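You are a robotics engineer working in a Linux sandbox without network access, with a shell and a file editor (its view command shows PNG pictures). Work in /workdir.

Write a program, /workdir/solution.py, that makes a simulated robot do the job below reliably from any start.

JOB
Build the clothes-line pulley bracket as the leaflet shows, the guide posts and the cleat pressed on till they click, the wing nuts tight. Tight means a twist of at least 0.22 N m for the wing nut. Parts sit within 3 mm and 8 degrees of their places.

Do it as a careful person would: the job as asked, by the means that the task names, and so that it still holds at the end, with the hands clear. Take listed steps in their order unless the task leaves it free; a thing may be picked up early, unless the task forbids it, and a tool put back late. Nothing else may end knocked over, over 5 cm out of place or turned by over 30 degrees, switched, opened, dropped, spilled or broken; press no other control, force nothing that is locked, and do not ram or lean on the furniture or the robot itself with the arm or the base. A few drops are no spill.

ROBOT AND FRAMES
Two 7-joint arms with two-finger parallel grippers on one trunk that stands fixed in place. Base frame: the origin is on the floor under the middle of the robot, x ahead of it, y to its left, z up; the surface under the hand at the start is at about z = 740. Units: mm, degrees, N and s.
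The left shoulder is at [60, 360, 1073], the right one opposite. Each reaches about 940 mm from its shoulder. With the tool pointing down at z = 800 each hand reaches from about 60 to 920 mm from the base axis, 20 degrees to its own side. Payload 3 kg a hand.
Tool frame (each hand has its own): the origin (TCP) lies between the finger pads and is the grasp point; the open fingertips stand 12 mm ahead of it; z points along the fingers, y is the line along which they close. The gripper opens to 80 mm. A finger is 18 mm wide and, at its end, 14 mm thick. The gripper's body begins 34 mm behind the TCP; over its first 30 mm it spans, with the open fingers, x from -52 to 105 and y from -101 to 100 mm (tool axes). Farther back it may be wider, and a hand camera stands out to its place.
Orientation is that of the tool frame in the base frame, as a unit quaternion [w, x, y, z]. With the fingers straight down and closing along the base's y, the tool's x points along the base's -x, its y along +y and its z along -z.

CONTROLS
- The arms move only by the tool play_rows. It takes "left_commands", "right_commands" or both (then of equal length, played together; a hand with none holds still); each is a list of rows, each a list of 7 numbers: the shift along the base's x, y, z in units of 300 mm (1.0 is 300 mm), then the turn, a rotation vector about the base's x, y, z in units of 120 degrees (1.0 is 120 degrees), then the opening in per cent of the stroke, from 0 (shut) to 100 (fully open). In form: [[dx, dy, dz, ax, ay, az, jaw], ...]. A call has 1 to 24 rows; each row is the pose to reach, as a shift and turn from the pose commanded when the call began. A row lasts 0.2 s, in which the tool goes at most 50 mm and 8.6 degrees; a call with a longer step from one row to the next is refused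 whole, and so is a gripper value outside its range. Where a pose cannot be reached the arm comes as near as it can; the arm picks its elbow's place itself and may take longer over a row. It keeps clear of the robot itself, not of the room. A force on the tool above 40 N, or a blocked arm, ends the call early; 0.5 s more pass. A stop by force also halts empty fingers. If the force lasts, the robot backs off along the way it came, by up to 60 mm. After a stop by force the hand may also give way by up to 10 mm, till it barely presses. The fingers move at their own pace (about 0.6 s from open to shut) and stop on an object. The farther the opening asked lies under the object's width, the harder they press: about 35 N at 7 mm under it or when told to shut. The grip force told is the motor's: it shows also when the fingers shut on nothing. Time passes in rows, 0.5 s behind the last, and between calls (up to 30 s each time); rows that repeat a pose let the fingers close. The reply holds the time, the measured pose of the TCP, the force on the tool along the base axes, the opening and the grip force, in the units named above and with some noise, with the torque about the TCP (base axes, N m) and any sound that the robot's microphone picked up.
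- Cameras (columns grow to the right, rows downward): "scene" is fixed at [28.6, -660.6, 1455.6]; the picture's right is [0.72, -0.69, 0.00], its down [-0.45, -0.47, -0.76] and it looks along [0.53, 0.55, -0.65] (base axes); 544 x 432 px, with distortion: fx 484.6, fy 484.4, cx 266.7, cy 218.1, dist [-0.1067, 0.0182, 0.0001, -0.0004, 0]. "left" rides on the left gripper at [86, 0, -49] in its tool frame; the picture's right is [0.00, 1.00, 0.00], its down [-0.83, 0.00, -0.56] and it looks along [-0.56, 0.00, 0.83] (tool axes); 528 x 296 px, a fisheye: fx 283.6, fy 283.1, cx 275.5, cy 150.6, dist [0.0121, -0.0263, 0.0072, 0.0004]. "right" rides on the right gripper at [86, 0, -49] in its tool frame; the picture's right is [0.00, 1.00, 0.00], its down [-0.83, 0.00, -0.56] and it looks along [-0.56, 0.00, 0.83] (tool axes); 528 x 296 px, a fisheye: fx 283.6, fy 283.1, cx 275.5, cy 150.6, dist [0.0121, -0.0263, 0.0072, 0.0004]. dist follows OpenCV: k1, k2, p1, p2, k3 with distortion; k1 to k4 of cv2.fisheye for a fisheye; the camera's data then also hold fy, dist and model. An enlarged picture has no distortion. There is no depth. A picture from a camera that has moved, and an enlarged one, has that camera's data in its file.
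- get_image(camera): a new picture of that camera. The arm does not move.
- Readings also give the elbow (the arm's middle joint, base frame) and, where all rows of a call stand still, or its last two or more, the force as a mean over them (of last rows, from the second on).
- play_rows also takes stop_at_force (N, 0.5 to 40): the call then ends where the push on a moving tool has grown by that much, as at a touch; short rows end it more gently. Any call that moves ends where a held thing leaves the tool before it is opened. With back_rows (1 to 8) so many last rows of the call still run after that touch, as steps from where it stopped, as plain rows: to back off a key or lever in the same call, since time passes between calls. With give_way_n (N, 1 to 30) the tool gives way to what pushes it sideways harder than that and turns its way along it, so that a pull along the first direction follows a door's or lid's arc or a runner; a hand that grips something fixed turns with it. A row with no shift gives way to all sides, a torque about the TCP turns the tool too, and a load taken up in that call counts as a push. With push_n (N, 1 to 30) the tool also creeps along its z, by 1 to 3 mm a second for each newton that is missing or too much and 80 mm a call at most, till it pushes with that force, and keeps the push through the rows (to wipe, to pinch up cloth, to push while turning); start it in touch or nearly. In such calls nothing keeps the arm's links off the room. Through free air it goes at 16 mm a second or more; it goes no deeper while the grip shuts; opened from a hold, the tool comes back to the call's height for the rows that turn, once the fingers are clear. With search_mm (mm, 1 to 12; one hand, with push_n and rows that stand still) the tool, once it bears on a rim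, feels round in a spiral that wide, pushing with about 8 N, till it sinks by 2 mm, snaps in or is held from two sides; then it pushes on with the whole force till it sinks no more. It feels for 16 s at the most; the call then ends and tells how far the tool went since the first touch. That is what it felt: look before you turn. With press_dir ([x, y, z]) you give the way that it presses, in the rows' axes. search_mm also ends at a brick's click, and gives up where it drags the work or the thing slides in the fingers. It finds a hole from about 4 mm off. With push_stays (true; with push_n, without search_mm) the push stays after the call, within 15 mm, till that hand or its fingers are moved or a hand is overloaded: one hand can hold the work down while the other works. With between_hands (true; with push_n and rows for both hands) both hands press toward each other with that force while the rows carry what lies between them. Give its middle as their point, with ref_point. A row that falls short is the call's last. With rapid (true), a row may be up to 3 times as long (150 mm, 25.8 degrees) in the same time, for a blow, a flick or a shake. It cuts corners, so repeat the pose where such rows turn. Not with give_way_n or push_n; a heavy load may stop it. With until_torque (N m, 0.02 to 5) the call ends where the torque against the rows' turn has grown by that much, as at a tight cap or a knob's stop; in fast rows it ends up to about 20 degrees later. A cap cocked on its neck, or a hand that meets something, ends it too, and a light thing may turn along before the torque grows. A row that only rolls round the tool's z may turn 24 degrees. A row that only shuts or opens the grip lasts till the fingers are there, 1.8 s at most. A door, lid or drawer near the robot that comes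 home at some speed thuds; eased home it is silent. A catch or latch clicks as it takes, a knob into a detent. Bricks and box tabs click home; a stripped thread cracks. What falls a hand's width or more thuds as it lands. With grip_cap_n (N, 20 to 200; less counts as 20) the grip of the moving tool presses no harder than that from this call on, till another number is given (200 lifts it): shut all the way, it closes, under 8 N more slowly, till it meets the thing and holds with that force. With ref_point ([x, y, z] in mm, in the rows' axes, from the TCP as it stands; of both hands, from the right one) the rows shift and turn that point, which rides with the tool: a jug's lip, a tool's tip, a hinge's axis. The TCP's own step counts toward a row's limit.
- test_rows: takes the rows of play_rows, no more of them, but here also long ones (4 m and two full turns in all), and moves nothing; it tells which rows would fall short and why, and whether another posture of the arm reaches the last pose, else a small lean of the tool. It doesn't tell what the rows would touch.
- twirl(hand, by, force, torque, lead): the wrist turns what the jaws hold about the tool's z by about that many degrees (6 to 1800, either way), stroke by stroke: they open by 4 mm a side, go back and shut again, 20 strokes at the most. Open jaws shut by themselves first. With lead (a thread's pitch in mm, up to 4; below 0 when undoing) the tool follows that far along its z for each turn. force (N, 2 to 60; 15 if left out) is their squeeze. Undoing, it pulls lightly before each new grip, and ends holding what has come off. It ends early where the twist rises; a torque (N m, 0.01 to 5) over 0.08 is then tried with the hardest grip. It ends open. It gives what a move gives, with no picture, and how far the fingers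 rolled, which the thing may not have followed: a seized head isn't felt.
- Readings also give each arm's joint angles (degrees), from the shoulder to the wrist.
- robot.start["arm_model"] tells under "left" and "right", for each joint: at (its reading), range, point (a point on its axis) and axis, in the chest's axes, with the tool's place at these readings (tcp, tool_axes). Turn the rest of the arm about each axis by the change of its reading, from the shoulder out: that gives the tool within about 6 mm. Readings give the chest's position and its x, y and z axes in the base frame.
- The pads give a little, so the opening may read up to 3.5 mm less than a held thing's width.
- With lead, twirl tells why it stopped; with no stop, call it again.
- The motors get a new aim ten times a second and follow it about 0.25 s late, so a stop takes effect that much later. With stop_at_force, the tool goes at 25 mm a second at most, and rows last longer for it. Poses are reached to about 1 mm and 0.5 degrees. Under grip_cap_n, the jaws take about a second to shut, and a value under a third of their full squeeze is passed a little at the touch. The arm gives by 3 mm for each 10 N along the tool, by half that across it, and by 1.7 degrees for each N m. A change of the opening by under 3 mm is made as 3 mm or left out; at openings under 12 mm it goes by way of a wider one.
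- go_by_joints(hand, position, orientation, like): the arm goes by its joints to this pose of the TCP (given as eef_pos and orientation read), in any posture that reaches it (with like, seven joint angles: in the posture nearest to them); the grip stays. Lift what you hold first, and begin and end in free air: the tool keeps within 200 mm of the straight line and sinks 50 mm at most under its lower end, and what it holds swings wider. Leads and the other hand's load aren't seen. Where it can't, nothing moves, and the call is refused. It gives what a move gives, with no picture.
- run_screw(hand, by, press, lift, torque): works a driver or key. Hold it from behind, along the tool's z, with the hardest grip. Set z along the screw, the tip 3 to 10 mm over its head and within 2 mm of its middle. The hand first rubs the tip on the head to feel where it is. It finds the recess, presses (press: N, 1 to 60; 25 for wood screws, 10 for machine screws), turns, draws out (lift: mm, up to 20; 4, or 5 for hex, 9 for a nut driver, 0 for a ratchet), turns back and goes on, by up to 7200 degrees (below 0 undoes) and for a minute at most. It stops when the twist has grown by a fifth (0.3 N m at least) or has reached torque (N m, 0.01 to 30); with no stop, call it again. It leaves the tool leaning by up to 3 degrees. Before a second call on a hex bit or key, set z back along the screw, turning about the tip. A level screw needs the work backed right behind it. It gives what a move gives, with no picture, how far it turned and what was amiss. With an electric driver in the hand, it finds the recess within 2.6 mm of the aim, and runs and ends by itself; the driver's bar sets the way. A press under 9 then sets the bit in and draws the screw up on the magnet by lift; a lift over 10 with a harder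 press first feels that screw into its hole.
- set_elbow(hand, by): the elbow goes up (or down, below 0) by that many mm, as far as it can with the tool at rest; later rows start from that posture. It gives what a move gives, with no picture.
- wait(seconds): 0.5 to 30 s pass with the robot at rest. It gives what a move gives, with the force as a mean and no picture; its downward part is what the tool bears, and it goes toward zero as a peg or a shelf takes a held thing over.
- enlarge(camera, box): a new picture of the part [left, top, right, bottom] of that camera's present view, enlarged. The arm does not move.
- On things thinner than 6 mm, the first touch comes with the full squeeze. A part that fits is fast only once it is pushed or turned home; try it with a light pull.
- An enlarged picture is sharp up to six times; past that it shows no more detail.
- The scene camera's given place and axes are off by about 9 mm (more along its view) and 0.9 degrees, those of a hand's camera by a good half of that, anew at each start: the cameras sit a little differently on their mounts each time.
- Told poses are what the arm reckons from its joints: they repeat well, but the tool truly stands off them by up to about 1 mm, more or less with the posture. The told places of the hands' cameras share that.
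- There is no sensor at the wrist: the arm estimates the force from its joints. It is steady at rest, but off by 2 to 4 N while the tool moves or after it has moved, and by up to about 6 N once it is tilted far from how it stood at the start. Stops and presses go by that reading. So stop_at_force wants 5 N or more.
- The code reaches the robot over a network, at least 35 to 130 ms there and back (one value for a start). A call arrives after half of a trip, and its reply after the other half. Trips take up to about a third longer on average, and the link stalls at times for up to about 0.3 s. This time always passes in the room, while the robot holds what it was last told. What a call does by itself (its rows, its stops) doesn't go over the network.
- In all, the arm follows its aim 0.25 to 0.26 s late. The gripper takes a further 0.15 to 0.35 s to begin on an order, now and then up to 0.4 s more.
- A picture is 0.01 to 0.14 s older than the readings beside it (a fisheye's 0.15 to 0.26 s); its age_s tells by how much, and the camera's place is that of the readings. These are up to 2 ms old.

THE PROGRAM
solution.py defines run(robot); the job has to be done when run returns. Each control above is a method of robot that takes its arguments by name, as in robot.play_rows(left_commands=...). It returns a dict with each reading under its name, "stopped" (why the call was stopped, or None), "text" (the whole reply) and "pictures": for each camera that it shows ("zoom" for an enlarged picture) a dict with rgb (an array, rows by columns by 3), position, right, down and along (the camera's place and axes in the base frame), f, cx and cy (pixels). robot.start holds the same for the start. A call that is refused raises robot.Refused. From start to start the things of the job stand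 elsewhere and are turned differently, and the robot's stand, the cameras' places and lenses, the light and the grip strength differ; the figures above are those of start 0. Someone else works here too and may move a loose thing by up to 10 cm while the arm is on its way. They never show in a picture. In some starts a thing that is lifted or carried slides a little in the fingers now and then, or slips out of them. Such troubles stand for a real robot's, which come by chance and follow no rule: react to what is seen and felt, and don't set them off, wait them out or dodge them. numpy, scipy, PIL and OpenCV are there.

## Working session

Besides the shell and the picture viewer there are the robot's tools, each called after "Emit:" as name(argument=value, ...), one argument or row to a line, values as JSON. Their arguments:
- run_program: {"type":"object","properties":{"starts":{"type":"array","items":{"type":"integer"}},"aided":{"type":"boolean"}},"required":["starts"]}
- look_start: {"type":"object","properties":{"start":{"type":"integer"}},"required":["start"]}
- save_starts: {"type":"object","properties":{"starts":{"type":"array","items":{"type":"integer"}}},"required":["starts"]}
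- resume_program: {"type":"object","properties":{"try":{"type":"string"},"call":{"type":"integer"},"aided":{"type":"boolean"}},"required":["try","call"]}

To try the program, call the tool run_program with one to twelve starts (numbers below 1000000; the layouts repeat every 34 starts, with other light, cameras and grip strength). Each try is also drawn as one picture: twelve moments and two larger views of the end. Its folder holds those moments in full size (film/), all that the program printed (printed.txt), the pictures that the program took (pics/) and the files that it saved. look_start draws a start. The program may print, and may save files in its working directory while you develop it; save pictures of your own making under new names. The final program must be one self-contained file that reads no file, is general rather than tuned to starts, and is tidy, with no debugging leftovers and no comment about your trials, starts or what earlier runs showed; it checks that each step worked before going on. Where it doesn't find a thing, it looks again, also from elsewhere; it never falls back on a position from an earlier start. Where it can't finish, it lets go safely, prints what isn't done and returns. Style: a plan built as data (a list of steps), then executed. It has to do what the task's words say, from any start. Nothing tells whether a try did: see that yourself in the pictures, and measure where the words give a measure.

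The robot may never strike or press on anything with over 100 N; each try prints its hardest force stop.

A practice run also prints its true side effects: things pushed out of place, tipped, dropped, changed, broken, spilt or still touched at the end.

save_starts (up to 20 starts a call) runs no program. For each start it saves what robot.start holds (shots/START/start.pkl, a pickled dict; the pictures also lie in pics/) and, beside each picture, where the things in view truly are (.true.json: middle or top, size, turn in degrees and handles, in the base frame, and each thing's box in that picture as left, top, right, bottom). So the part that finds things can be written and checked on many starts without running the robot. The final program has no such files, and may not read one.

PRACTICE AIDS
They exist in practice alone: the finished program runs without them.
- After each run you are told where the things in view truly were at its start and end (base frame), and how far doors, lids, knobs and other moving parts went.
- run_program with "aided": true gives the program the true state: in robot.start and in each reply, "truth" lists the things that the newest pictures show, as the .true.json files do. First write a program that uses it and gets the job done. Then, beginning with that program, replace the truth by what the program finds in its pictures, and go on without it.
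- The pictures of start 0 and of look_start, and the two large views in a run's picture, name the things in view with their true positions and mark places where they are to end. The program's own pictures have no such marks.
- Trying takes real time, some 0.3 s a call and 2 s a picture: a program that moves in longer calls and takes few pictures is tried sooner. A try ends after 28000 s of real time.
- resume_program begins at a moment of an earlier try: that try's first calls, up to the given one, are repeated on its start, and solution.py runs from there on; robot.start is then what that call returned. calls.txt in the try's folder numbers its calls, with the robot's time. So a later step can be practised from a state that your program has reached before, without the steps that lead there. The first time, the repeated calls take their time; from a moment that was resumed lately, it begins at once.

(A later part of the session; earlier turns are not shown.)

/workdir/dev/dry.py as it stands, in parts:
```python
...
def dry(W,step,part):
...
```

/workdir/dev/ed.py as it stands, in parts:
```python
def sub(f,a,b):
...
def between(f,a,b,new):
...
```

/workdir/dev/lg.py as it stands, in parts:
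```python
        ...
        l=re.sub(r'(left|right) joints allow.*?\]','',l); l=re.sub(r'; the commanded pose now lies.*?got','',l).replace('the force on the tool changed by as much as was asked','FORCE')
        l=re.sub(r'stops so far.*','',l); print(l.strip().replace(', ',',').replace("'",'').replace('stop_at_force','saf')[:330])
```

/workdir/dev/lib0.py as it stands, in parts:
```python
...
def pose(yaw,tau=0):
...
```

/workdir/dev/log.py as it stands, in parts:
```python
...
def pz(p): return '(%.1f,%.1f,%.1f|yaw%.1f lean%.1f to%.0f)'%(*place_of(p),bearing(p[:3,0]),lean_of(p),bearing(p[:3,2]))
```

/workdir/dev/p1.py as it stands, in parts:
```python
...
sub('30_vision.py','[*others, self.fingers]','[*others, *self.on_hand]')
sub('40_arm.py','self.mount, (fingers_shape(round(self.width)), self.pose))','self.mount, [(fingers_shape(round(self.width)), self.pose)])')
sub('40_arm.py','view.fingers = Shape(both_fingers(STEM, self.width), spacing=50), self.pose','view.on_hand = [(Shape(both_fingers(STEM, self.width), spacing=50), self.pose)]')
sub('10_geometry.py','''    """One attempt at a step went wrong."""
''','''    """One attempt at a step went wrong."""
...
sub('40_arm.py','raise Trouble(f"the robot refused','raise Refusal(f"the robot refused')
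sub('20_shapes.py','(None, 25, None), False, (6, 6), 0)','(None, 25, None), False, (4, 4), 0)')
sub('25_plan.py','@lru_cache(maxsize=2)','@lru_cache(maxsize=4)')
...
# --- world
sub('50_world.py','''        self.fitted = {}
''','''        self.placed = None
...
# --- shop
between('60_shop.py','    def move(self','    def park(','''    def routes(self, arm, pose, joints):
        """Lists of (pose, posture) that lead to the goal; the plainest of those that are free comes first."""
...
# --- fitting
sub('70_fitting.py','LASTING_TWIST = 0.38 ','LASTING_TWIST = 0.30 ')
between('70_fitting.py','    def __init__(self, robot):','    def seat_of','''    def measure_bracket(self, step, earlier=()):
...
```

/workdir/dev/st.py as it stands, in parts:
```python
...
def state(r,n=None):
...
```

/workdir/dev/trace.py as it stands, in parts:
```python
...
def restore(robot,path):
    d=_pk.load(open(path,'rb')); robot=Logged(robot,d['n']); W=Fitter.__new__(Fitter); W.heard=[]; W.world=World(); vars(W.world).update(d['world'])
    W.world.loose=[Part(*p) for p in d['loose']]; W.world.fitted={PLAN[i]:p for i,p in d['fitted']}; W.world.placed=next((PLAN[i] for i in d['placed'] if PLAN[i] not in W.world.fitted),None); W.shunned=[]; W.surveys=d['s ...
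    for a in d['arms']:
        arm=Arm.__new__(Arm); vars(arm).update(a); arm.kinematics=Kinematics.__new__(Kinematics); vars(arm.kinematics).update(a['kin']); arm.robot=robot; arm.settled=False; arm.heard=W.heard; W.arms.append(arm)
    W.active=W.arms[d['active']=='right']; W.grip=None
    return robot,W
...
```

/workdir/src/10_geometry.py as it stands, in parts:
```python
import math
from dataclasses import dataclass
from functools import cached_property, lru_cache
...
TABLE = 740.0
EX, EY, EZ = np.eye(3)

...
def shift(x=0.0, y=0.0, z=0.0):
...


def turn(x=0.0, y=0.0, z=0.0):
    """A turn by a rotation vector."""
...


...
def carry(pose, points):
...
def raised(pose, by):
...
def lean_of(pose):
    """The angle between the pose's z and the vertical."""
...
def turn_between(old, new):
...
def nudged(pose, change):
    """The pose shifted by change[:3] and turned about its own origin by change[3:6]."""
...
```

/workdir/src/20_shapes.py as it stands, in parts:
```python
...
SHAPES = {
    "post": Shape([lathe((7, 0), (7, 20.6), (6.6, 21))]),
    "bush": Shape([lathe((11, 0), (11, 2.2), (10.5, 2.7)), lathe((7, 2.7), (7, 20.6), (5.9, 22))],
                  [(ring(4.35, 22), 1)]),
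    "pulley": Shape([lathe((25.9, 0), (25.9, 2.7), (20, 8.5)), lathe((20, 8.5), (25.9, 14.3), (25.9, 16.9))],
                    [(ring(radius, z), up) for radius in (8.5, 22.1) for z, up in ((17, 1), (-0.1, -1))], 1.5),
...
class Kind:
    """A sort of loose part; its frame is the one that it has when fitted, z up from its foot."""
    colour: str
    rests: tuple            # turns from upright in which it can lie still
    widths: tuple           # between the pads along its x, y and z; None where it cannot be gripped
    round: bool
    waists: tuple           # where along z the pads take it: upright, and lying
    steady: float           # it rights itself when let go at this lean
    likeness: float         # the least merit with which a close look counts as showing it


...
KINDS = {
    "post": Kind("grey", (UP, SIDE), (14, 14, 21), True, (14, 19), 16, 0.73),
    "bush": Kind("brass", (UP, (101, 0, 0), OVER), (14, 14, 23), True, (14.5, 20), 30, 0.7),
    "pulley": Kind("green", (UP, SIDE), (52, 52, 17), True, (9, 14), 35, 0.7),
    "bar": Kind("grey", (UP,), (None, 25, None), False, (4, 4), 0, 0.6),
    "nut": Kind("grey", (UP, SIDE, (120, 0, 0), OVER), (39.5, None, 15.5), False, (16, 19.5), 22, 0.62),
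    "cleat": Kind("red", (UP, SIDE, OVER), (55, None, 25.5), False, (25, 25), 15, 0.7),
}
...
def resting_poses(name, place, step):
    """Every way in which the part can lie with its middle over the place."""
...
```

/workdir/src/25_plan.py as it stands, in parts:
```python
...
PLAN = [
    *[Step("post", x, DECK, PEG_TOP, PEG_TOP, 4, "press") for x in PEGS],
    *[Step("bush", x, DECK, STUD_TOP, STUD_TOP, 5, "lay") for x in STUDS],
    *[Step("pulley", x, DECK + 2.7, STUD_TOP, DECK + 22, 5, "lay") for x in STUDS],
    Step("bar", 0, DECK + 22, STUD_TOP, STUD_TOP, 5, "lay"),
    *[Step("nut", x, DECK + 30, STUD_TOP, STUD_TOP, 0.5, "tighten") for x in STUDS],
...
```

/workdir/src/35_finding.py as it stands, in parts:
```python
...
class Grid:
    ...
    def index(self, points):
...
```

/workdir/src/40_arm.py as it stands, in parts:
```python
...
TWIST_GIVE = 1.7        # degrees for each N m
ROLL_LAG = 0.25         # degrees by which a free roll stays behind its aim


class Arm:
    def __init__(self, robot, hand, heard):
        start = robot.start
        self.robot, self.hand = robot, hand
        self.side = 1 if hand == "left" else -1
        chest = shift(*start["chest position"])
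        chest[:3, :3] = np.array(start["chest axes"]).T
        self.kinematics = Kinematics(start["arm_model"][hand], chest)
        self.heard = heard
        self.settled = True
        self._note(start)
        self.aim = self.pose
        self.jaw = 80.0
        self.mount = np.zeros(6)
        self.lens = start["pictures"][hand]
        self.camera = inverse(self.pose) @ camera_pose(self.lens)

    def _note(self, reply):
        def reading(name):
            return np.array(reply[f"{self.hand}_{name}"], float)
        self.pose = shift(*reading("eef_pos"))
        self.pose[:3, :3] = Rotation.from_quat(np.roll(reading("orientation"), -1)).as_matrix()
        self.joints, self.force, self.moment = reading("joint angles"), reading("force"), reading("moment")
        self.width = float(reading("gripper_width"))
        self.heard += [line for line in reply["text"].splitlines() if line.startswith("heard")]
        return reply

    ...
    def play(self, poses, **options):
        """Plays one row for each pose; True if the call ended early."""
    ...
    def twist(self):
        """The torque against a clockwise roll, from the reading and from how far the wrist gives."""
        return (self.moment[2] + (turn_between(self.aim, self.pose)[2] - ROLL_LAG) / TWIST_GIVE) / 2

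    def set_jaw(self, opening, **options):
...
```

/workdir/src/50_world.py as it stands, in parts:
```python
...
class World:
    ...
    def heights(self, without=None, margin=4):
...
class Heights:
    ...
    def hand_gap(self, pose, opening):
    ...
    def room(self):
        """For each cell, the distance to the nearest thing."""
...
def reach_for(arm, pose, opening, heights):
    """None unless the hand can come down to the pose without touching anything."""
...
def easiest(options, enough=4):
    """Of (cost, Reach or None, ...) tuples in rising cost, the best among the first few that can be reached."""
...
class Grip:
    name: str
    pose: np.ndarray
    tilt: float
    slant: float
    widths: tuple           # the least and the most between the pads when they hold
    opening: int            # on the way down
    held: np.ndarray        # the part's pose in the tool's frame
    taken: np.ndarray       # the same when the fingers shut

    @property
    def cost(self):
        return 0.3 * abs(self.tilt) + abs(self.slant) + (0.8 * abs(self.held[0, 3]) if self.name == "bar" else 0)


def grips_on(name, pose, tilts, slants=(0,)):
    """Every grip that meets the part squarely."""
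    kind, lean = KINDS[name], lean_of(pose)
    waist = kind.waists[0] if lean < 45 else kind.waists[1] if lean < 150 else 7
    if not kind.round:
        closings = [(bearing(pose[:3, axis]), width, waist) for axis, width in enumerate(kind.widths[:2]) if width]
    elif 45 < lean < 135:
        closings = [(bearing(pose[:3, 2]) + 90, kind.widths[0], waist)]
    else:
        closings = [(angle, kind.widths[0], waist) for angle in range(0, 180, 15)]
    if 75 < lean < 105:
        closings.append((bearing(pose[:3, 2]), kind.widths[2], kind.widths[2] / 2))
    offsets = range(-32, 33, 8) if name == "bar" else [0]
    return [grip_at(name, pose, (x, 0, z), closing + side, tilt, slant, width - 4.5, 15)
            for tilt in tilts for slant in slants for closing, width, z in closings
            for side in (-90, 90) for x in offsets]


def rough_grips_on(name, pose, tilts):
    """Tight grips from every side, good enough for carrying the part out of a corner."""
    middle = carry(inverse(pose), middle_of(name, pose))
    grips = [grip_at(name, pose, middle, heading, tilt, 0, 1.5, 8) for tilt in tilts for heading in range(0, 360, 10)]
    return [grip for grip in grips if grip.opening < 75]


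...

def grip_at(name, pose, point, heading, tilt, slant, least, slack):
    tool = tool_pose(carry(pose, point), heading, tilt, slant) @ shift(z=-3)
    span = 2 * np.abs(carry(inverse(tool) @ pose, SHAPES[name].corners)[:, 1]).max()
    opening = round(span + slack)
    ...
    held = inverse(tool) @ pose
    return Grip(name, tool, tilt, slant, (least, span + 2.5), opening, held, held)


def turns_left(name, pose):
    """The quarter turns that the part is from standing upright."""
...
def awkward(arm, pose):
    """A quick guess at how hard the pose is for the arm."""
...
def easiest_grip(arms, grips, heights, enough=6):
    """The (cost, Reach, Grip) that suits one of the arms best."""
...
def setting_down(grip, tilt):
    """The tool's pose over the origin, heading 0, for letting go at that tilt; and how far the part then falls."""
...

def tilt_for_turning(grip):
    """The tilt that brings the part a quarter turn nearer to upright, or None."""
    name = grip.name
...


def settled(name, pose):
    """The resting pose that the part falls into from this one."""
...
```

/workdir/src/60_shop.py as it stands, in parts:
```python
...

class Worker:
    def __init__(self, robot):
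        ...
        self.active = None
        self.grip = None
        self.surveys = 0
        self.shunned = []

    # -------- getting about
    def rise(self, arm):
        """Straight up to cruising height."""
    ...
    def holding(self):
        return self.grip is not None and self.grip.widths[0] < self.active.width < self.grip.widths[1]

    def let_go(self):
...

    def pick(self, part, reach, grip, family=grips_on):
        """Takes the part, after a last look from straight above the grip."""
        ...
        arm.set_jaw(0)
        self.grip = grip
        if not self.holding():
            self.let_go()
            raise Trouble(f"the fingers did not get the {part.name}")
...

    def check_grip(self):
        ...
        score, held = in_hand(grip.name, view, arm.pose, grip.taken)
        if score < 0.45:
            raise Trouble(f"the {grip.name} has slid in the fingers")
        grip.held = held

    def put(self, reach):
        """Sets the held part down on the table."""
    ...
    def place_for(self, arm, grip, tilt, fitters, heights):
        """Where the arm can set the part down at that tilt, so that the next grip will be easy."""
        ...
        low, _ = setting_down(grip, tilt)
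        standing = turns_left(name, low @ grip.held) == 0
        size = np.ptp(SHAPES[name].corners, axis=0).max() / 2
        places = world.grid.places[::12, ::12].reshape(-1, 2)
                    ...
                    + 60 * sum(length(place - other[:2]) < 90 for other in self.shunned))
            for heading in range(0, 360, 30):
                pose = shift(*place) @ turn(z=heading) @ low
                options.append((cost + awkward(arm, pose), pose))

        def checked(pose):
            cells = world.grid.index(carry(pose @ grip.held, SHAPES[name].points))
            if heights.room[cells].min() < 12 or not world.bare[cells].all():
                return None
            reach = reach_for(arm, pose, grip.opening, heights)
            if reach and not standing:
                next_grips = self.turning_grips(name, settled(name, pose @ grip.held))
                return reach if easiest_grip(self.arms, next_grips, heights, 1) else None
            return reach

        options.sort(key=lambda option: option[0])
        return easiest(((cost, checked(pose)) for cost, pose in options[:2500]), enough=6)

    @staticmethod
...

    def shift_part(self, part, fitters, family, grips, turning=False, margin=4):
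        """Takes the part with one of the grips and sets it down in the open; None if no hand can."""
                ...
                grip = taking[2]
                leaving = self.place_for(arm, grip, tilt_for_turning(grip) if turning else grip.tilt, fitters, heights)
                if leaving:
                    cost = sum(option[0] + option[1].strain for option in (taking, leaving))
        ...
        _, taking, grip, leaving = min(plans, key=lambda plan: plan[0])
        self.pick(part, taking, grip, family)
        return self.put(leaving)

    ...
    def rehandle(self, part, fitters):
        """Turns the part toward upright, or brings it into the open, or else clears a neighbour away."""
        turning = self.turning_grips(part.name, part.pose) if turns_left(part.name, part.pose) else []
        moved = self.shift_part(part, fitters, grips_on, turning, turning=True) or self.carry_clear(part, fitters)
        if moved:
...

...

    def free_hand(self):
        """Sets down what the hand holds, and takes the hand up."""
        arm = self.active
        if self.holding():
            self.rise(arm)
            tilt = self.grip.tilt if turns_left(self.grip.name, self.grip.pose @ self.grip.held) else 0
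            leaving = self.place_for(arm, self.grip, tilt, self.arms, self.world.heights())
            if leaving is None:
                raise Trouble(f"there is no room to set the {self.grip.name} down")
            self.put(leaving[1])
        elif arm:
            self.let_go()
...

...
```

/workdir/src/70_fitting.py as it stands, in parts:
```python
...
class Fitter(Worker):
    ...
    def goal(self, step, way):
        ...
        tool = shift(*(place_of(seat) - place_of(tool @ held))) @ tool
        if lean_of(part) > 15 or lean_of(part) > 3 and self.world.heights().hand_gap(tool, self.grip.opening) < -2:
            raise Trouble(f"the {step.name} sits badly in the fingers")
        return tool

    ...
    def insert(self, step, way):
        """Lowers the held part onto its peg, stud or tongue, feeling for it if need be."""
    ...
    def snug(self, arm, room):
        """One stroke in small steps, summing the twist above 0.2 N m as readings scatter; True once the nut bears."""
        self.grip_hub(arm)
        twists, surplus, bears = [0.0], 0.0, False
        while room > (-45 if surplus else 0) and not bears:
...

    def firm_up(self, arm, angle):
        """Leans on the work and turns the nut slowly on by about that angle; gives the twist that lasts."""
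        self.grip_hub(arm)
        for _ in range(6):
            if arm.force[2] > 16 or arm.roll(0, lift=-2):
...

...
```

```bash
cd /workdir/runs; awk '/^STEP nut -40/,/^STEP nut 40/' 029_start118/log.txt | sed 's/stops so far.*//' | grep -v "zoom\|wait" | tail -75 | cut -c1-130 | awk '/^twist/{printf " %s\n",$0; next} {printf "%s%s", (NR>1 && prev!="t"?"\n":""), $0}{prev=""}' | grep -v '^$'
```

```text
   #931 1290.4 l play8 {'until_torque': 0.42} p=[558.0, 49.6, 803.8] F=[-3.2, 2.1, 7.0] M=-0.01 w=15.7 g=37.1  
   #932 1292.1 l play1  p=[558.0, 49.6, 803.8] F=[-1.5, 0.8, 0.0] M=0.02 w=49.8 g=0.1  
   #933 1294.5 l play9  p=[558.0, 49.7, 803.8] F=[0.3, 1.4, -0.7] M=0.04 w=49.8 g=0.2  
   #934 1296.2 l play1  p=[558.0, 49.7, 803.8] F=[-0.5, 0.8, -1.2] M=0.06 w=15.7 g=37.1  
   #935 1297.0 l play1  p=[558.0, 49.7, 803.8] F=[-2.9, 2.3, 5.1] M=0.07 w=15.7 g=36.7  
   #936 1299.2 l play8 {'until_torque': 0.42} p=[557.5, 49.5, 803.4] F=[-1.6, -0.2, 5.0] M=0.14 w=15.7 g=37.2  
   #937 1300.8 l play1  p=[557.4, 49.5, 803.3] F=[-0.7, -0.5, 0.1] M=0.15 w=49.8 g=0.1  
   #938 1302.0 l play3  p=[557.9, 49.6, 851.1] F=[-0.8, 1.0, -1.4] M=-0.07 w=49.8 g=0.1  
run_down 5 True
measure_bracket (558.7,10.2,739.3|yaw-91.8 lean0.4 to-174)
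seated nut 0.87 [0.1, -0.1, 1.0, 0.0, 0.0, 151.7]
   #942 1306.0 l play1  p=[557.9, 49.6, 850.9] F=[-0.8, 1.0, -1.5] M=-0.06 w=49.8 g=0.1  
   #943 1308.4 l play9  p=[558.1, 49.5, 850.9] F=[-1.0, 0.9, -0.9] M=0.03 w=49.8 g=0.0  
   #944 1309.4 l play2  p=[558.7, 51.2, 831.0] F=[-1.5, 1.6, -0.4] M=0.11 w=49.8 g=0.1  
   #945 1312.2 l play11 {'stop_at_force': 7.0} p=[559.0, 51.5, 803.9] F=[-1.9, 1.1, -2.7] M=0.08 w=49.8 g=0.1  
straddle room 186 j=[ 25.  31.   6. 118.  -6.  31.  72.]
   #946 1313.6 l play1  p=[559.1, 51.5, 804.0] F=[-1.6, 0.7, -2.2] M=0.08 w=16.0 g=36.9  
   #947 1314.4 l play1  p=[559.1, 51.4, 804.0] F=[-4.0, 2.8, 4.1] M=0.08 w=16.0 g=37.1  
   #948 1315.2 l play1  p=[559.3, 51.1, 804.0] F=[-0.8, -1.5, 3.2] M=0.04 w=16.0 g=37.4   twist 0.28
   #949 1316.0 l play1  p=[559.4, 50.7, 803.8] F=[-1.3, 0.4, 3.6] M=0.01 w=16.0 g=37.1   twist 0.37
   #950 1316.8 l play1  p=[559.5, 50.6, 803.8] F=[-2.1, -0.3, 3.5] M=0.03 w=16.0 g=36.5   twist 0.36
   #951 1317.6 l play1  p=[559.5, 50.5, 803.8] F=[-0.7, -1.5, 3.9] M=0.12 w=16.0 g=36.6   twist 0.36
   #952 1318.4 l play1  p=[559.6, 50.3, 803.8] F=[-1.6, 1.5, 3.1] M=0.17 w=16.0 g=36.7   twist 0.41
   #953 1320.2 l play1  p=[559.5, 50.3, 803.7] F=[-2.6, 1.2, -1.9] M=0.13 w=49.8 g=0.1  
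   #954 1321.4 l play3  p=[559.0, 51.0, 851.4] F=[-1.0, 0.3, -1.6] M=-0.02 w=49.8 g=0.2  
snug True
measure_bracket (555.0,9.6,739.3|yaw-91.8 lean0.2 to-148)
seated nut 0.93 [0.0, 0.0, 1.3, 0.0, 0.0, 125.8]
   #958 1325.3 l play1  p=[558.9, 51.0, 851.3] F=[-0.9, 0.6, -1.6] M=-0.03 w=49.8 g=0.0  
   #959 1326.2 l play1  p=[559.0, 51.0, 851.3] F=[-1.2, 0.5, -2.1] M=-0.04 w=49.8 g=0.1  
   #960 1327.2 l play2  p=[556.2, 51.0, 831.1] F=[-1.6, 1.2, -1.3] M=0.06 w=49.8 g=0.1  
   #961 1330.0 l play11 {'stop_at_force': 7.0} p=[555.9, 50.7, 804.0] F=[-0.5, 0.0, 0.1] M=0.2 w=49.8 g=0.1  
straddle room 160 j=[ 19.  32.  12. 119. -13.  31.  51.]
   #962 1331.3 l play1  p=[555.9, 50.5, 803.9] F=[-0.6, -0.7, 0.7] M=0.17 w=16.0 g=36.8  
   #963 1332.2 l play1  p=[555.9, 50.5, 803.9] F=[-2.9, 1.1, 7.3] M=0.16 w=16.0 g=37.4  
   #964 1332.9 l play1  p=[555.9, 50.5, 803.9] F=[-4.8, 2.5, 11.7] M=0.17 w=16.0 g=37.5  
   #965 1333.7 l play1  p=[555.9, 50.4, 803.9] F=[-6.3, 3.3, 15.7] M=0.17 w=16.0 g=36.7  
   #966 1334.5 l play1  p=[556.0, 50.4, 803.9] F=[-8.4, 4.6, 20.4] M=0.16 w=16.0 g=36.7  
   #967 1336.0 l play4  p=[555.8, 50.5, 803.3] F=[-7.1, 4.1, 17.3] M=0.15 w=15.7 g=36.7   twist 0.41
   #968 1337.3 l play4  p=[556.0, 50.6, 802.8] F=[-8.2, 3.4, 18.0] M=0.21 w=15.7 g=36.9   twist 0.41
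   #969 1338.9 l play4  p=[556.1, 50.6, 802.8] F=[-7.1, 3.3, 16.9] M=0.13 w=15.7 g=37.0   twist 0.34
   #970 1340.3 l play4  p=[556.3, 50.8, 802.7] F=[-6.4, 5.4, 17.3] M=0.21 w=15.7 g=37.1   twist 0.42
   #971 1341.7 l play4  p=[556.3, 50.8, 802.7] F=[-7.9, 3.0, 17.6] M=0.17 w=15.7 g=37.2   twist 0.40
   #972 1343.1 l play4  p=[556.3, 50.9, 802.6] F=[-8.4, 2.7, 17.8] M=0.08 w=15.7 g=36.8   twist 0.36
   #973 1344.6 l play4  p=[556.4, 50.9, 802.5] F=[-8.4, 4.1, 18.8] M=0.17 w=15.7 g=37.0   twist 0.34
   #974 1346.0 l play4  p=[556.5, 51.0, 802.5] F=[-6.3, 2.7, 16.8] M=0.14 w=15.7 g=37.7   twist 0.37
   #975 1347.3 l play4  p=[556.5, 51.0, 802.5] F=[-6.9, 3.0, 16.7] M=0.13 w=15.7 g=37.1   twist 0.43
   #976 1348.8 l play4  p=[556.5, 51.0, 802.4] F=[-6.9, 2.9, 16.5] M=0.1 w=15.7 g=36.9   twist 0.40
   #977 1350.1 l play4  p=[556.6, 51.0, 802.4] F=[-6.1, 5.0, 16.9] M=0.04 w=15.7 g=37.0   twist 0.30
   #978 1351.5 l play4  p=[556.6, 51.1, 802.4] F=[-6.6, 5.7, 16.3] M=0.09 w=15.7 g=37.1   twist 0.34
 twist 0.32
   #980 1354.9 l play1  p=[556.6, 51.0, 802.4] F=[-3.3, 3.9, 15.3] M=0.06 w=15.7 g=36.9  
   #981 1356.6 l play1  p=[556.5, 51.1, 802.2] F=[-1.9, 1.2, 0.2] M=0.09 w=49.6 g=0.1  
   #982 1357.8 l play3  p=[555.7, 50.4, 845.6] F=[-1.8, 0.6, -0.3] M=0.03 w=49.6 g=0.2  
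firm_up 26 lasting 0.32
measure_bracket (555.1,11.5,739.5|yaw-91.9 lean0.2 to-94)
seated nut 0.91 [0.1, 0.0, 1.0, 0.0, 0.0, 98.6]
STEP nut 40.0 call 985 t 1358.9
```

```bash
cd /workdir/runs; ls 029_start118 | grep -v state; awk '/^STEP nut -40/,/^STEP nut 40/' 029_start127/log.txt | grep "^twist\|^snug\|^firm\|^seated\|^measure_br" | sed 's/twist //' | tr '\n' ' ' | sed 's/measure_bracket/\nB/g' | cut -c1-330; echo; awk '/^STEP nut 120/,/^STEP cleat/' 029_start128/log.txt | grep "^twist\|^snug\|^firm\|^seated\|^measure_br" | sed 's/twist //' | tr '\n' ' ' | sed 's/measure_bracket/\nB/g' | cut -c1-330 | tail -5
```

```text
calls.txt
film
film.png
log.txt
pics
printed.txt
solution.py

B (551.4,19.4,740.2|yaw-92.4 lean0.5 to-90) 
B (551.3,18.8,740.2|yaw-92.3 lean0.4 to-98) 
B (550.5,19.7,740.9|yaw-92.6 lean0.4 to-75) seated nut 0.90 [0.1, 0.4, 6.9, 0.0, 0.0, 11.7] 
B (550.2,19.2,740.5|yaw-92.5 lean0.5 to-64) seated nut 0.93 [0.0, 0.3, 4.4, 0.0, 0.0, 132.7] 
B (549.5,18.4,740.4|yaw-92.4 lean0.5 to-60) seated nut 0.88 [-0.0, 0.3, 1.2, 0.0, 0.0, 139.8] 0.05 -0.02 -0.02 -0.01 -0.02 -0.09 0.02 -0.01 -0.02 -0.06 -0.03 0.03 0.04 0.02 -0.05 -0.01 0.14 -0.04 snug False 
B (549.1,18.3,740.4|yaw-92.4 lean0.6 to-55) seated nut 0.87 [0.0, 0.4, 0.3, 0.0, 0.0, 128.0] -0.05 -0.02 0.06 -0.06 -0.03 0.12 0.06 0.04 -0.03 0.09 -0.01 0.06 -0.01 -0.05 -0.02 -0.02 0.19 snug False 
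B (549.3,18.0,740.3|yaw-92.4 lean0.7 to-55) seated nut 0.89 [-0.0, 0.3, -0.2, 0.0, 0.0, 127.9] 0.29 0.28 0.41 0.39 0.56 snug True 
B (552.7,19.2,740.4|yaw-92.8 lean0.6 to-64) seated nut 0.88 [-0.2, -0.2, 0.3, 0.0, 0.0, 110.4] 0.13 0.33 0.46 0.56 0.60 0.64 0.65 0.70 0.79 0.71 0.82 0.92 0.66 firm_up 26 lasting 0.66 
B (553.8,20.6,740.0|yaw-93.3 lean0.5 to-68) seated nut 0.78 [-0.3, -0.3, 0.3, 0.0, 0.0, 87.0] 

B (534.1,115.1,740.6|yaw-87.6 lean0.9 to-146) seated nut 0.93 [0.1, 0.1, 0.5, 0.0, 0.0, 136.5] -0.09 -0.00 -0.04 -0.07 -0.04 -0.07 -0.13 -0.04 -0.11 -0.09 -0.09 -0.07 -0.11 -0.16 -0.09 -0.04 -0.09 snug False 
B (534.9,115.1,740.8|yaw-87.5 lean0.9 to-145) seated nut 0.92 [0.0, 0.1, -0.2, 0.0, 0.0, 134.0] -0.06 -0.07 -0.00 0.04 -0.08 -0.08 -0.11 -0.21 -0.08 -0.05 -0.10 0.25 0.25 0.37 0.37 0.54 snug True 
B (533.8,115.4,740.1|yaw-87.2 lean0.9 to-148) seated nut 0.89 [0.3, -0.1, -0.3, 0.0, 0.0, -3.5] -0.08 -0.12 0.22 0.44 0.50 0.69 0.65 0.67 0.78 0.76 0.80 0.80 0.30 firm_up 26 lasting 0.30 
B (535.0,115.2,740.5|yaw-87.3 lean1.0 to-149) seated nut 0.91 [0.2, -0.2, -0.5, 0.0, 0.0, 150.0] -0.11 0.19 0.31 0.39 0.70 0.92 0.62 firm_up 12 lasting 0.62 
B (538.7,114.0,740.4|yaw-89.1 lean0.9 to-147) seated nut 0.90 [0.1, -0.1, 0.7, 0.0, 0.0, 146.1] 
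```

```bash
cd /workdir/runs; sed -n '945,947p' 029_start118/calls.txt | cut -c1-300; awk '/^STEP nut -40/,/^STEP nut 40/' 029_start118/log.txt | sed 's/stops so far.*//' | grep "push_n\|stopped\|go_b\|insert" | cut -c1-230; echo; python3 - <<'E'
import re,glob,numpy as np
for f in sorted(glob.glob('029_start*/log.txt')):
    out=[];M=0;cur=[];push=False
    for l in open(f):
        if l.startswith('STEP'): push=False
        if 'push_n' in l: push=True
        m=re.search(r'M=(-?[\d.]+)',l)
        if m: M=float(m[1])
        if l.startswith('twist'): t=float(l.split()[1]); cur.append((M,(2*t-M)*1.7+.25))
        if l.startswith('snug'):
            a=np.array(cur[:5]); out.append(f"{a[:,0].mean():.2f}/{a[:,1].mean():.2f}"+'*'*push); cur=[]
        if l.startswith('firm_up'): cur=[]
    print(f[9:12],' '.join(out))
E
```

```text
945 1312.2 s play_rows
946 1313.6 s play_rows
947 1314.4 s play_rows
   #829 1114.4 r go_b  p=[711.9, -196.1, 890.6] F=[-0.4, 2.5, 0.1] M=-0.26 w=49.8 g=0.0  
   #832 1117.9 r go_b  p=[704.9, -189.6, 890.6] F=[0.0, 1.3, -0.2] M=-0.38 w=49.8 g=0.0  
   #840 1128.8 r go_b  p=[585.6, -190.0, 980.2] F=[-0.9, 1.0, -1.4] M=-0.3 w=38.6 g=36.7  
   #841 1131.7 r go_b  p=[367.4, -130.1, 890.0] F=[0.2, 1.5, -0.5] M=-0.24 w=38.6 g=37.0  
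   #846 1141.1 r go_b  p=[364.6, -131.1, 890.0] F=[-0.3, 2.6, 0.4] M=-0.38 w=53.5 g=0.1  
   #849 1145.2 r go_b  p=[330.2, -519.9, 1080.3] F=[-0.9, 1.1, 0.2] M=-0.39 w=53.5 g=0.1  
   #850 1148.4 l go_b  p=[367.2, -129.8, 889.7] F=[-2.8, 0.5, -0.6] M=0.08 w=39.8 g=0.0  
   #858 1162.1 l go_b  p=[556.4, 45.3, 889.8] F=[-0.1, 0.3, 0.2] M=0.05 w=38.6 g=36.9  
   #870 1174.6 l play10 {'stop_at_force': 7} p=[554.8, 47.3, 818.8] F=[-0.8, 0.7, -1.1] M=0.11 w=38.6 g=36.6 stopped in row 7 (left hand): the force on the tool changed by as much as was asked; the commanded pose now lies on the r
   #871 1191.8 l play4 {'push_n': 10, 'search_mm': 4} p=[552.9, 45.9, 816.0] F=[-2.2, -2.9, 6.5] M=0.09 w=38.6 g=37.6  the left tool went since the first touch: [-1.5, -1.1, -2.7] 
insert foot above seat 8.5

108 0.05/-0.02 0.07/-0.12 0.05/-0.03 0.06/-0.05 0.01/-0.06 0.02/0.32 0.05/0.27 0.02/0.17 0.04/0.44 -0.05/0.32 0.04/0.37
115 0.10/0.23 0.07/0.19 0.01/0.04 0.09/0.46 0.09/0.43 0.05/0.45 0.08/0.11 0.04/0.18 0.08/0.11
118 -0.24/0.29 -0.21/0.32 0.07/1.33* -0.32/0.33 -0.28/0.41 -0.20/-0.03
122 0.08/0.28 0.01/0.17 0.03/0.31 0.09/0.13 0.07/-0.09 0.09/-0.12 0.01/-0.15 0.03/-0.11 0.04/-0.06 0.05/-0.06 0.03/-0.04
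124 
125 -0.09/0.04 -0.06/0.06 -0.11/-0.10 -0.09/-0.09 -0.08/0.34 -0.09/0.24 -0.18/0.02
127 -0.21/0.01 -0.21/-0.00 -0.02/0.27 0.02/0.14 0.33/1.00 -0.13/0.13 -0.16/0.11 0.01/0.36
128 0.03/0.09 0.04/0.13 0.05/0.00 0.02/-0.02 -0.07/0.38 -0.02/0.29 0.09/-0.13 0.03/0.03 0.11/-0.05
129 0.03/0.07 0.04/0.09 -0.01/0.02 0.00/0.16 -0.07/-0.11 -0.03/-0.05 0.01/-0.06 0.01/-0.12 -0.02/0.42 -0.01/0.39 -0.03/0.40
132 0.02/-0.21 -0.05/-0.07 0.24/0.35 0.22/0.15 0.29/-0.11 0.27/-0.02 -0.00/0.39 0.01/0.43
133 0.02/0.12* 0.07/0.09* 0.09/0.35 0.08/0.35 0.13/-0.03
135 
```

```bash
cd /workdir/runs; for f in 02[6-9]_start*/log.txt; do echo -n "${f%%/*} "; grep "^in_hand bar" $f | cut -d' ' -f3- | tr '\n' ' '; echo; done | cut -c1-200; cat ../dev/res.py ../dev/st.py; cat ../dev/ed.py
```

```text
026_start100 0.98 [-2.0, 1.2, 0.3, 0.0, 0.1, -0.1] 0.96 [-1.9, 0.9, 0.3, 0.0, 0.1, 0.0] 
026_start69 0.79 [-1.0, 1.3, -0.3, 0.0, -0.0, -0.0] 0.99 [-1.8, 1.2, 0.6, 0.0, 0.0, 0.0] 
026_start73 0.98 [-0.7, -0.5, 0.8, 0.0, 0.0, -0.1] 0.98 [0.1, -0.4, 0.4, -0.0, 0.1, -0.2] 
026_start74 0.98 [-2.9, -0.1, 0.7, -0.0, -0.0, 0.1] 0.97 [-3.0, 0.5, 0.8, -0.0, 0.2, 0.1] 
026_start75 0.98 [-4.0, -1.3, -0.2, -0.0, 0.4, -0.1] 0.98 [-4.1, -0.8, -0.7, -0.0, 0.3, -0.2] 
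026_start76 0.98 [-0.5, 1.4, -0.1, 0.0, 0.2, 0.1] 0.84 [-0.2, 1.1, -0.6, 0.0, -0.1, 0.1] 
026_start77 1.00 [-0.7, 0.4, 0.7, 0.0, 0.2, -0.0] 0.96 [-0.3, 0.0, 0.5, -0.0, -0.2, -0.2] 
026_start78 0.97 [-3.7, 1.1, -0.7, 0.0, 0.6, 0.2] 0.98 [-3.5, 0.9, -0.6, 0.0, 0.6, 0.0] 
026_start81 
026_start84 0.98 [-0.6, -0.2, -0.9, -0.0, 0.3, -0.1] 0.98 [-0.2, -0.3, -0.7, 0.0, 0.3, -0.2] 
026_start86 0.97 [-1.3, 1.0, 0.1, -0.0, 0.3, 0.2] 0.97 [-1.5, 0.9, 0.0, -0.0, 0.3, 0.0] 
026_start87 1.00 [-0.7, 0.0, -0.2, -0.0, 0.2, -0.2] 1.00 [0.1, -0.1, -0.4, 0.0, 0.3, -0.3] 
027_start81 1.00 [-0.4, 0.3, 0.3, -0.0, -0.2, -0.0] 0.97 [-0.0, 0.3, 0.0, -0.0, 0.0, -0.1] 
028_start40 
028_start62 
028_start74 
029_start108 0.99 [-1.1, 0.4, 0.8, 0.0, 0.0, 0.1] 0.99 [-0.8, 0.6, 0.5, 0.0, 0.1, 0.0] 
029_start115 0.99 [-2.2, 0.5, 0.1, -0.0, 0.5, 0.0] 0.97 [-2.1, 0.5, 0.4, -0.0, 0.4, 0.0] 
029_start118 0.97 [-2.3, 0.6, 1.1, 0.0, 0.6, 0.2] 0.98 [-2.4, 0.3, 0.8, -0.0, 0.4, 0.2] 
029_start122 0.97 [-1.1, 0.8, 0.2, 0.0, 0.2, 0.0] 0.96 [-1.3, 0.6, 0.1, 0.0, 0.2, 0.0] 
029_start124 0.97 [-0.1, 1.1, 5.6, -0.0, 4.5, 0.2] 
029_start125 0.98 [-0.9, -1.1, -0.7, 0.0, 0.3, -0.1] 0.98 [-1.2, -0.8, -0.8, 0.0, 0.4, -0.0] 
029_start127 0.97 [-2.2, -0.6, -0.9, -0.0, 0.7, 0.1] 0.98 [-1.8, -0.7, -1.2, 0.0, 0.8, 0.0] 
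029_start128 0.98 [-2.0, 0.6, 0.5, 0.0, 0.3, -0.0] 0.98 [-1.9, 0.8, 0.8, 0.0, 0.3, 0.0] 
029_start129 0.97 [-1.2, 0.9, -0.4, -0.0, 0.2, 0.1] 0.98 [-0.9, 0.7, 0.1, -0.0, 0.3, 0.0] 
029_start132 0.97 [-1.1, -1.3, -0.3, -0.0, 0.2, -0.1] 0.99 [-0.5, -1.4, -0.3, -0.0, 0.2, -0.0] 
029_start133 0.90 [0.3, -1.2, -0.3, -0.0, 0.2, 0.1] 0.72 [2.1, -0.8, 0.2, -0.0, 1.4, 0.5] 
029_start135 

def run(robot):
    robot,W=restore(robot,'/workdir/runs/026_start81/state404.pkl')
    for a in W.arms: a.robot=robot
    for step in PLAN[11:13]: carry_out(W,step)
    W.stand_clear()
from lib import *
exec(open('/workdir/dev/log.py').read())
def note(*a): pass
_src=open("/workdir/dev/trace.py").read(); exec("import pickle as _pk\n"+_src[_src.index("def dump"):_src.index("_wrap(Arm")])
class Fake:
    Refused=KeyError
    def __init__(s,n=0): s.start=pickle.load(open(f'/workdir/shots/{n%34}/start.pkl','rb'))
def state(r,n=None):
    fs={int(f.split('state')[-1][:-4]):f for f in glob.glob(rundir(r)+'/state*.pkl')}
    return restore(Fake(r[1]),fs[max(k for k in fs if n is None or k<=n)])[1]
def why(arm,pose,opening,heights):
    gp=heights.hand_gap(pose,opening)
    if gp<0: return f'gap{gp:.0f}'
    j=arm.kinematics.posture(pose)
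    if j is None: return 'ik'
    a=arm.kinematics.solve(cruising(pose),j,relax=False)
    if a is None: return 'ik2'
    if min(j[3],a[3])<38: return 'elbow%.0f'%min(j[3],a[3])
    if heights.arm_gap(arm,j,opening)<-.5: return 'armgap'
    return 'OK'
def hmap(W,h,c,R=150):
    i,j=W.world.grid.index(np.array(c)); n=R//2
    im=cv2.applyColorMap(np.clip((h.tops-TABLE)*4,0,255).astype(np.uint8),cv2.COLORMAP_TURBO); cv2.circle(im,(int(j),int(i)),2,(255,255,255),-1)
    return cv2.resize(im[i-n:i+n,j-n:j+n][::-1,::-1],None,fx=3,fy=3,interpolation=0)
if __name__=='__main__':
  for r,name in (((12,0),'cleat'),((12,3),'bush')):
    W=state(r); p=max((p for p in W.world.loose if p.name==name),key=lambda p:p.merit); h=W.world.heights(without=p); print(pz(p.pose),[(q.name,(q.middle-p.middle).round()) for q in W.world.loose if length(q.middle-p.middle)<70])
    rows={}
    for gr in grips_on(name,p.pose,(0,-10,15,-20,30,45,54)):
        rows.setdefault((round(gr.heading),gr.widths[1]),[]).append(f'{gr.tilt}:'+'/'.join(why(a,gr.pose,gr.opening,h) for a in W.arms))
    pass
    for fam in (rough_grips_on,):
        gs=fam(name,p.pose,(0,-10,15,-20,30,45,54)); print([(a.hand[0],round(gr.heading),gr.tilt,round(gr.opening)) for gr in gs for a in W.arms if why(a,gr.pose,gr.opening,h)=='OK'])
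    ims=globals().get('ims',[])+[hmap(W,h,p.middle[:2]*(1,1)-(0,100 if name=='cleat' else 0),250 if name=='cleat' else 150)]
  mont(ims,2,'/workdir/a.png',.7)
def sub(f,a,b):
    f='/workdir/src/'+f; s=open(f).read(); assert s.count(a)==1,(f,a,s.count(a)); open(f,'w').write(s.replace(a,b))
def between(f,a,b,new):
    f='/workdir/src/'+f; s=open(f).read(); i=s.index(a); j=s.index(b,i) if b else len(s); open(f,'w').write(s[:i]+new+s[j:])
```

```bash
cd /workdir/runs; python3 - <<'E'
import re,glob,collections
c=collections.Counter(); low=[]
for f in sorted(glob.glob('02[6-9]_start*/log.txt')):
    hold=False
    for l in open(f):
        if l.startswith('pick'): hold=True
        if l.startswith(('put','insert','TROUBLE')): hold=False
        m=re.search(r'w=([\d.]+) g=([\d.]+)',l)
        if m and hold:
            w,g=map(float,m.groups()); c[int(g//5*5)]+=1
            if 0.6<g<20: low.append((f[:12],l[:150].strip()))
print(sorted(c.items())); print(len(low)); [print(*x) for x in low[:8]]
E
cd ../dev; cat > /tmp/e1.py <<'E'
import sys; sys.path.insert(0,'/workdir/dev')
from ed import *
sub('10_geometry.py','EX, EY, EZ = np.eye(3)','EZ = np.array([0.0, 0.0, 1.0])')
sub('20_shapes.py','where along z the pads take it: upright, and lying','where along z the pads take it: upright, lying and upside down')
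sub('20_shapes.py','(14, 19), 16','(14, 19, 7), 16')
sub('20_shapes.py','(14.5, 20), 30','(14.5, 20, 7), 30')
sub('20_shapes.py','(9, 14), 35','(9, 14, 7), 35')
sub('20_shapes.py','(4, 4), 0, 0.6','(4, 4, 4), 10, 0.6')
sub('20_shapes.py','(16, 19.5), 22','(16, 19.5, 7), 22')
sub('20_shapes.py','(25, 25), 15','(25, 25, 3), 15')
sub('40_arm.py','ROLL_LAG = 0.25         # degrees by which a free roll stays behind its aim\n','')
sub('40_arm.py','''        self.jaw = 80.0
''','''        self.jaw = 80.0
        self.idle_twist = 0.0
''')
sub('40_arm.py','''        self.width = float(reading("gripper_width"))
''','''        self.width, self.squeeze = float(reading("gripper_width")), float(reading("grip_force"))
''')
sub('40_arm.py','''        return (self.moment[2] + (turn_between(self.aim, self.pose)[2] - ROLL_LAG) / TWIST_GIVE) / 2
''','''        return (self.moment[2] + turn_between(self.aim, self.pose)[2] / TWIST_GIVE) / 2 - self.idle_twist

    def tare(self):
        """Counts the twist from what it reads after a small clockwise roll with nothing held."""
        self.play([self.aim @ turn(z=-3)] * 2 + [self.aim] * 5)
        self.idle_twist += self.twist()
''')
sub('50_world.py','''    widths: tuple           # the least and the most between the pads when they hold
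''','''    width: float            # between the pads when they hold it as planned
    span: float             # the most that can be between them
''')
sub('50_world.py','waist = kind.waists[0] if lean < 45 else kind.waists[1] if lean < 150 else 7','waist = kind.waists[0 if lean < 45 else 1 if lean < 150 else 2]')
sub('50_world.py','tilt, slant, width - 4.5, 15)','tilt, slant, width, 15)')
sub('50_world.py','heading, tilt, 0, 1.5, 8)','heading, tilt, 0, 0, 8)')
sub('50_world.py','heading, tilt, slant, least, slack):','heading, tilt, slant, width, slack):')
sub('50_world.py','(least, span + 2.5), opening','width, span, opening')
between('50_world.py','def tilt_for_turning','def settled','''def tilt_for(grip, turns):
    """The tilt at which the part can be let go so many quarter turns (0 or 1) from upright, or None."""
    name, options = grip.name, []
    for tilt in range(-27, 61):
        tool, fall = setting_down(grip, tilt)
        lean = lean_of(tool @ grip.held)
        off = abs(lean - 90) if turns else min(lean, 180 - lean) if name == "pulley" else lean
        if off <= (25 if turns else KINDS[name].steady) and fall <= (9 if turns else 0.5):
            options.append((off + 2 * fall + 0.6 * max(0, tilt - 56), tilt))
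    return min(options)[1] if options else None


def turning_grips(name, pose):
    """The grips with which the part can be brought a quarter turn nearer to upright."""
    turns = turns_left(name, pose)
    tilts = ((), (-20, -27, -14), (55, 45, 20, 0))[turns]
    return [grip for grip in grips_on(name, pose, tilts) if tilt_for(grip, turns - 1) is not None]


''')
f='60_shop.py'
sub(f,'''        self.grip = None
        self.surveys = 0
''','''        self.grip = None
        self.source = None      # where the held part was taken
        self.surveys = 0
''')
sub(f,'''        return self.grip is not None and self.grip.widths[0] < self.active.width < self.grip.widths[1]
''','''        arm = self.active
        return self.grip is not None and arm.squeeze > 8 and 1.5 < arm.width < self.grip.span + 2.5
''')
sub(f,'def pick(self, part, reach, grip, family=grips_on):','def pick(self, part, reach, grip, family=grips_on, play=PAD_PLAY):')
sub(f,'''        self.grip = grip
        if not self.holding():
            self.let_go()''','''        self.grip, self.source = grip, replace(reach, pose=grip.pose)
        if not self.holding() or arm.width < grip.width - play:
            self.let_go()''')
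sub(f,'        if score < 0.45:\n','        if score < 0.45 or arm.width < grip.width - PAD_PLAY:\n')
sub(f,'''        standing = turns_left(name, low @ grip.held) == 0
''','''        next_grips = turning_grips(name, settled(name, low @ grip.held))
''')
between(f,'            for heading in range(0, 360, 30):','    def shift_part','''            for heading in range(0, 360, 30):
                spot = shift(*place) @ turn(z=heading)
                options.append((cost + awkward(arm, spot @ low), spot))

        def checked(spot):
            cells = world.grid.index(carry(spot @ low @ grip.held, SHAPES[name].points))
            if heights.room[cells].min() < 12 or not world.bare[cells].all():
                return None
            reach = reach_for(arm, spot @ low, grip.opening, heights)
            onward = (reach_for(other, spot @ then.pose, then.opening, heights)
                      for then in next_grips for other in self.arms)
            return reach if reach and (not next_grips or any(onward)) else None

        options.sort(key=lambda option: option[0])
        return easiest(((cost, checked(spot)) for cost, spot in options[:2500]), enough=6)

''')
sub(f,'''                leaving = self.place_for(arm, grip, tilt_for_turning(grip) if turning else grip.tilt, fitters, heights)
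''','''                tilt = tilt_for(grip, turns_left(part.name, part.pose) - 1) if turning else grip.tilt
                leaving = self.place_for(arm, grip, tilt, fitters, heights)
''')
sub(f,'        self.pick(part, taking, grip, family)\n','        self.pick(part, taking, grip, family, play=math.inf)\n')
sub(f,'        turning = self.turning_grips(part.name, part.pose) if turns_left(part.name, part.pose) else []\n','        turning = turning_grips(part.name, part.pose)\n')
between(f,'    def free_hand','        elif arm:','''    def free_hand(self):
        """Sets down what the hand holds, in the open or else where it was taken, and takes the hand up."""
        arm, grip = self.active, self.grip
        if self.holding():
            self.rise(arm)
            places = (self.place_for(arm, grip, tilt, self.arms, self.world.heights())
                      for tilt in (tilt_for(grip, 0), grip.tilt) if tilt is not None)
            self.put(next((place[1] for place in places if place), self.source))
''')
sub(f,'class Worker:','PAD_PLAY = 4.5          # mm by which the opening may read less than the held part is wide\n\n\nclass Worker:')
sub('10_geometry.py','from dataclasses import dataclass','from dataclasses import dataclass, replace')
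f='70_fitting.py'
sub(f,'''        if lean_of(part) > 15 or lean_of(part) > 3 and self.world.heights().hand_gap(tool, self.grip.opening) < -2:
''','''        just_on = raised(tool, step.entry - step.bite - step.z - 1)
        if lean_of(part) > 15 or lean_of(part) > 3 and self.world.heights().hand_gap(just_on, self.grip.opening) < -2:
''')
sub(f,'''True once the nut bears."""
''','''True once the nut bears."""
        arm.tare()
''')
sub(f,'''gives the twist that lasts."""
''','''gives the twist that lasts."""
        arm.tare()
''')
E
python3 /tmp/e1.py; cd ..; bash dev/mk.sh; grep -n "widths\b\|ROLL_LAG\|tilt_for_turning" src/* dev/trace.py dev/dry.py dev/lib.py; cat dev/dry.py | head -70
```

```text
[(0, 602), (15, 2), (20, 84), (25, 473), (30, 607), (35, 1118), (40, 1092), (45, 338)]
3
026_start84/ #197 271.0 r go_b  p=[454.8, 32.6, 890.6] F=[0.1, -3.5, 2.2] M=-0.12 w=0.0 g=19.4 stopped (right hand): the held thing left the tool; the commanded
026_start84/ #977 1345.0 r go_b  p=[501.6, -290.4, 880.2] F=[-0.1, -0.6, 1.3] M=0.04 w=0.0 g=19.6 stopped (right hand): the held thing left the tool; the comman
026_start84/ #1052 1448.5 l play1  p=[410.9, -204.0, 754.8] F=[-1.0, 0.0, 2.6] M=0.02 w=24.7 g=0.7
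src/20_shapes.py:121:    widths: tuple           # between the pads along its x, y and z; None where it cannot be gripped
src/50_world.py:199:        closings = [(bearing(pose[:3, axis]), width, waist) for axis, width in enumerate(kind.widths[:2]) if width]
src/50_world.py:201:        closings = [(bearing(pose[:3, 2]) + 90, kind.widths[0], waist)]
src/50_world.py:203:        closings = [(angle, kind.widths[0], waist) for angle in range(0, 180, 15)]
src/50_world.py:205:        closings.append((bearing(pose[:3, 2]), kind.widths[2], kind.widths[2] / 2))
from st import *
def dry(W,step,part):
    log=[]; w=W.world
    def pick(part,reach,grip,family=grips_on):
        log.append(f'{reach.arm.hand[0]}:{part.name} t{grip.tilt} h{bearing(grip.pose[:3,0]):.0f} sl{grip.slant} x{grip.held[0,3]:.0f} s{reach.strain:.0f}'); W.grip=grip; W.active=reach.arm; w.loose.remove(part)
    def put(reach):
        p=Part(W.grip.name,settled(W.grip.name,reach.pose@W.grip.held),.7); w.loose.append(p); W.grip=None; log.append(f'->{p.middle[0]:.0f},{p.middle[1]:.0f}/{lean_of(p.pose):.0f}'); return p
    def locate(name,near,p=None):
        p=p or part; W.viewpoint(W.arms,p.middle,(180,150,-150,110,-110)); return p
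    W.pick,W.put,W.locate=pick,put,locate; t=time.time()
    try: W.fetch(step)
    except Trouble as e: log.append('FAIL '+str(e))
    return ' '.join(log)+' (%.0fs)'%(time.time()-t)
if __name__=='__main__':
  for s,name,at in ((40,'bush',(891,-147)),(66,'bush',(882,-325)),(62,'pulley',(908,517)),(55,'nut',(763,-357)),(38,'bar',0),(45,'bar',0),(63,'bar',0)):
    W=state((23,s)); w=W.world; p=min((p for p in w.loose if p.name==name),key=lambda p:length(p.middle[:2]-at))
    if s==62: w.next_stands[1]=math.inf
    print(s,dry(W,next(st for st in PLAN if st not in w.fitted),p))
```

```bash
cd /workdir/dev; sed -i 's/def pick(part,reach,grip,family=grips_on):/def pick(part,reach,grip,family=grips_on,play=0):/' dry.py; sed -i "s/arm.settled=False;/arm.settled=False; arm.idle_twist=0.0; arm.squeeze=0.0;/; s/W.shunned=\[\];/W.shunned=[]; W.source=None;/" trace.py; cat > d2.py <<'E'
from dry import *
W=state((29,129),1577); p=W.world.loose[0]; print(pz(p.pose)); print(dry(W,PLAN[-1],p))
for r,n,name,ch in (((29,124),545,'bar',(0,1,5.6,0,4.5,0)),((29,135),411,'bush',(7.5,0,-3.8,0,31.4,0)),((29,135),411,'bush',(-7.5,0,-3.8,0,-31.4,0)),((29,135),247,'post',(3.8,0,-2,0,15.2,0))):
    W=state(r,n); p=max((p for p in W.world.loose if p.name==name and lean_of(p.pose)<1),key=lambda p:p.merit,default=None)
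    if p is None: p=next(q for q in W.world.loose if q.name==name); p.pose=resting_poses(name,p.middle,90)[0]
    h=W.world.heights(without=p); _,reach,grip=easiest_grip(W.arms,grips_on(name,p.pose,[0]),h); W.world.loose.remove(p)
    grip.held=nudged(grip.held,np.array(ch,float)); t=time.time()
    tl=tilt_for(grip,0); out=[]
    for tilt in (tl,grip.tilt):
        if tilt is not None:
            pl=W.place_for(reach.arm,grip,tilt,W.arms,W.world.heights()); out.append((tilt,pl and pz(pl[1].pose@grip.held)))
    print(r,name,out,'%.1fs'%(time.time()-t))
E
python3 d2.py; python3 dry.py
```

```text
(590.6,-237.3,765.5|yaw136.2 lean180.0 to46)
r:cleat t45 h-134 sl0 x2 s4 ->604,-252/90 r:cleat t-20 h0 sl0 x-22 s12 ->484,-276/0 r:cleat t0 h180 sl0 x0 s14 (1s)
(29, 124) bar [(-3, '(483.9,516.0,743.7|yaw180.0 lean1.5 to-0)'), (0, '(364.0,84.3,751.0|yaw90.0 lean4.5 to-90)')] 0.4s
(29, 135) bush [(-27, '(651.3,-227.6,740.8|yaw-45.0 lean4.4 to-30)'), (0, '(646.3,-228.0,745.7|yaw-17.4 lean31.4 to-0)')] 0.4s
(29, 135) bush [(31, '(436.1,12.0,740.5|yaw15.0 lean0.4 to-150)'), (0, '(657.7,-228.0,745.7|yaw-17.4 lean31.4 to180)')] 0.4s
(29, 135) post [(-15, '(412.0,-612.0,740.0|yaw0.0 lean0.2 to-30)'), (0, '(409.6,-610.6,741.8|yaw0.9 lean15.2 to-30)')] 0.4s
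40 r:bush t54 h60 sl0 x-12 s59 ->460,-228/0 r:bush t0 h-165 sl0 x0 s17 (1s)
66 r:bush t54 h60 sl0 x-12 s20 ->580,-252/0 r:bush t0 h-165 sl0 x0 s0 (1s)
62 l:pulley t-20 h135 sl-20 x10 s40 ->748,468/0 l:pulley t0 h-165 sl0 x0 s0 (1s)
55 r:nut t0 h-88 sl0 x-17 s0 ->604,-348/90 r:nut t-14 h-180 sl0 x-18 s18 ->484,-348/0 r:nut t0 h180 sl0 x0 s16 (1s)
38 r:bar t0 h-90 sl0 x8 s0 (0s)
45 r:bar t0 h-91 sl0 x8 s2 (0s)
63 r:bar t0 h-107 sl20 x0 s18 ->316,276/0 r:bar t0 h-90 sl0 x0 s1 (1s)
```

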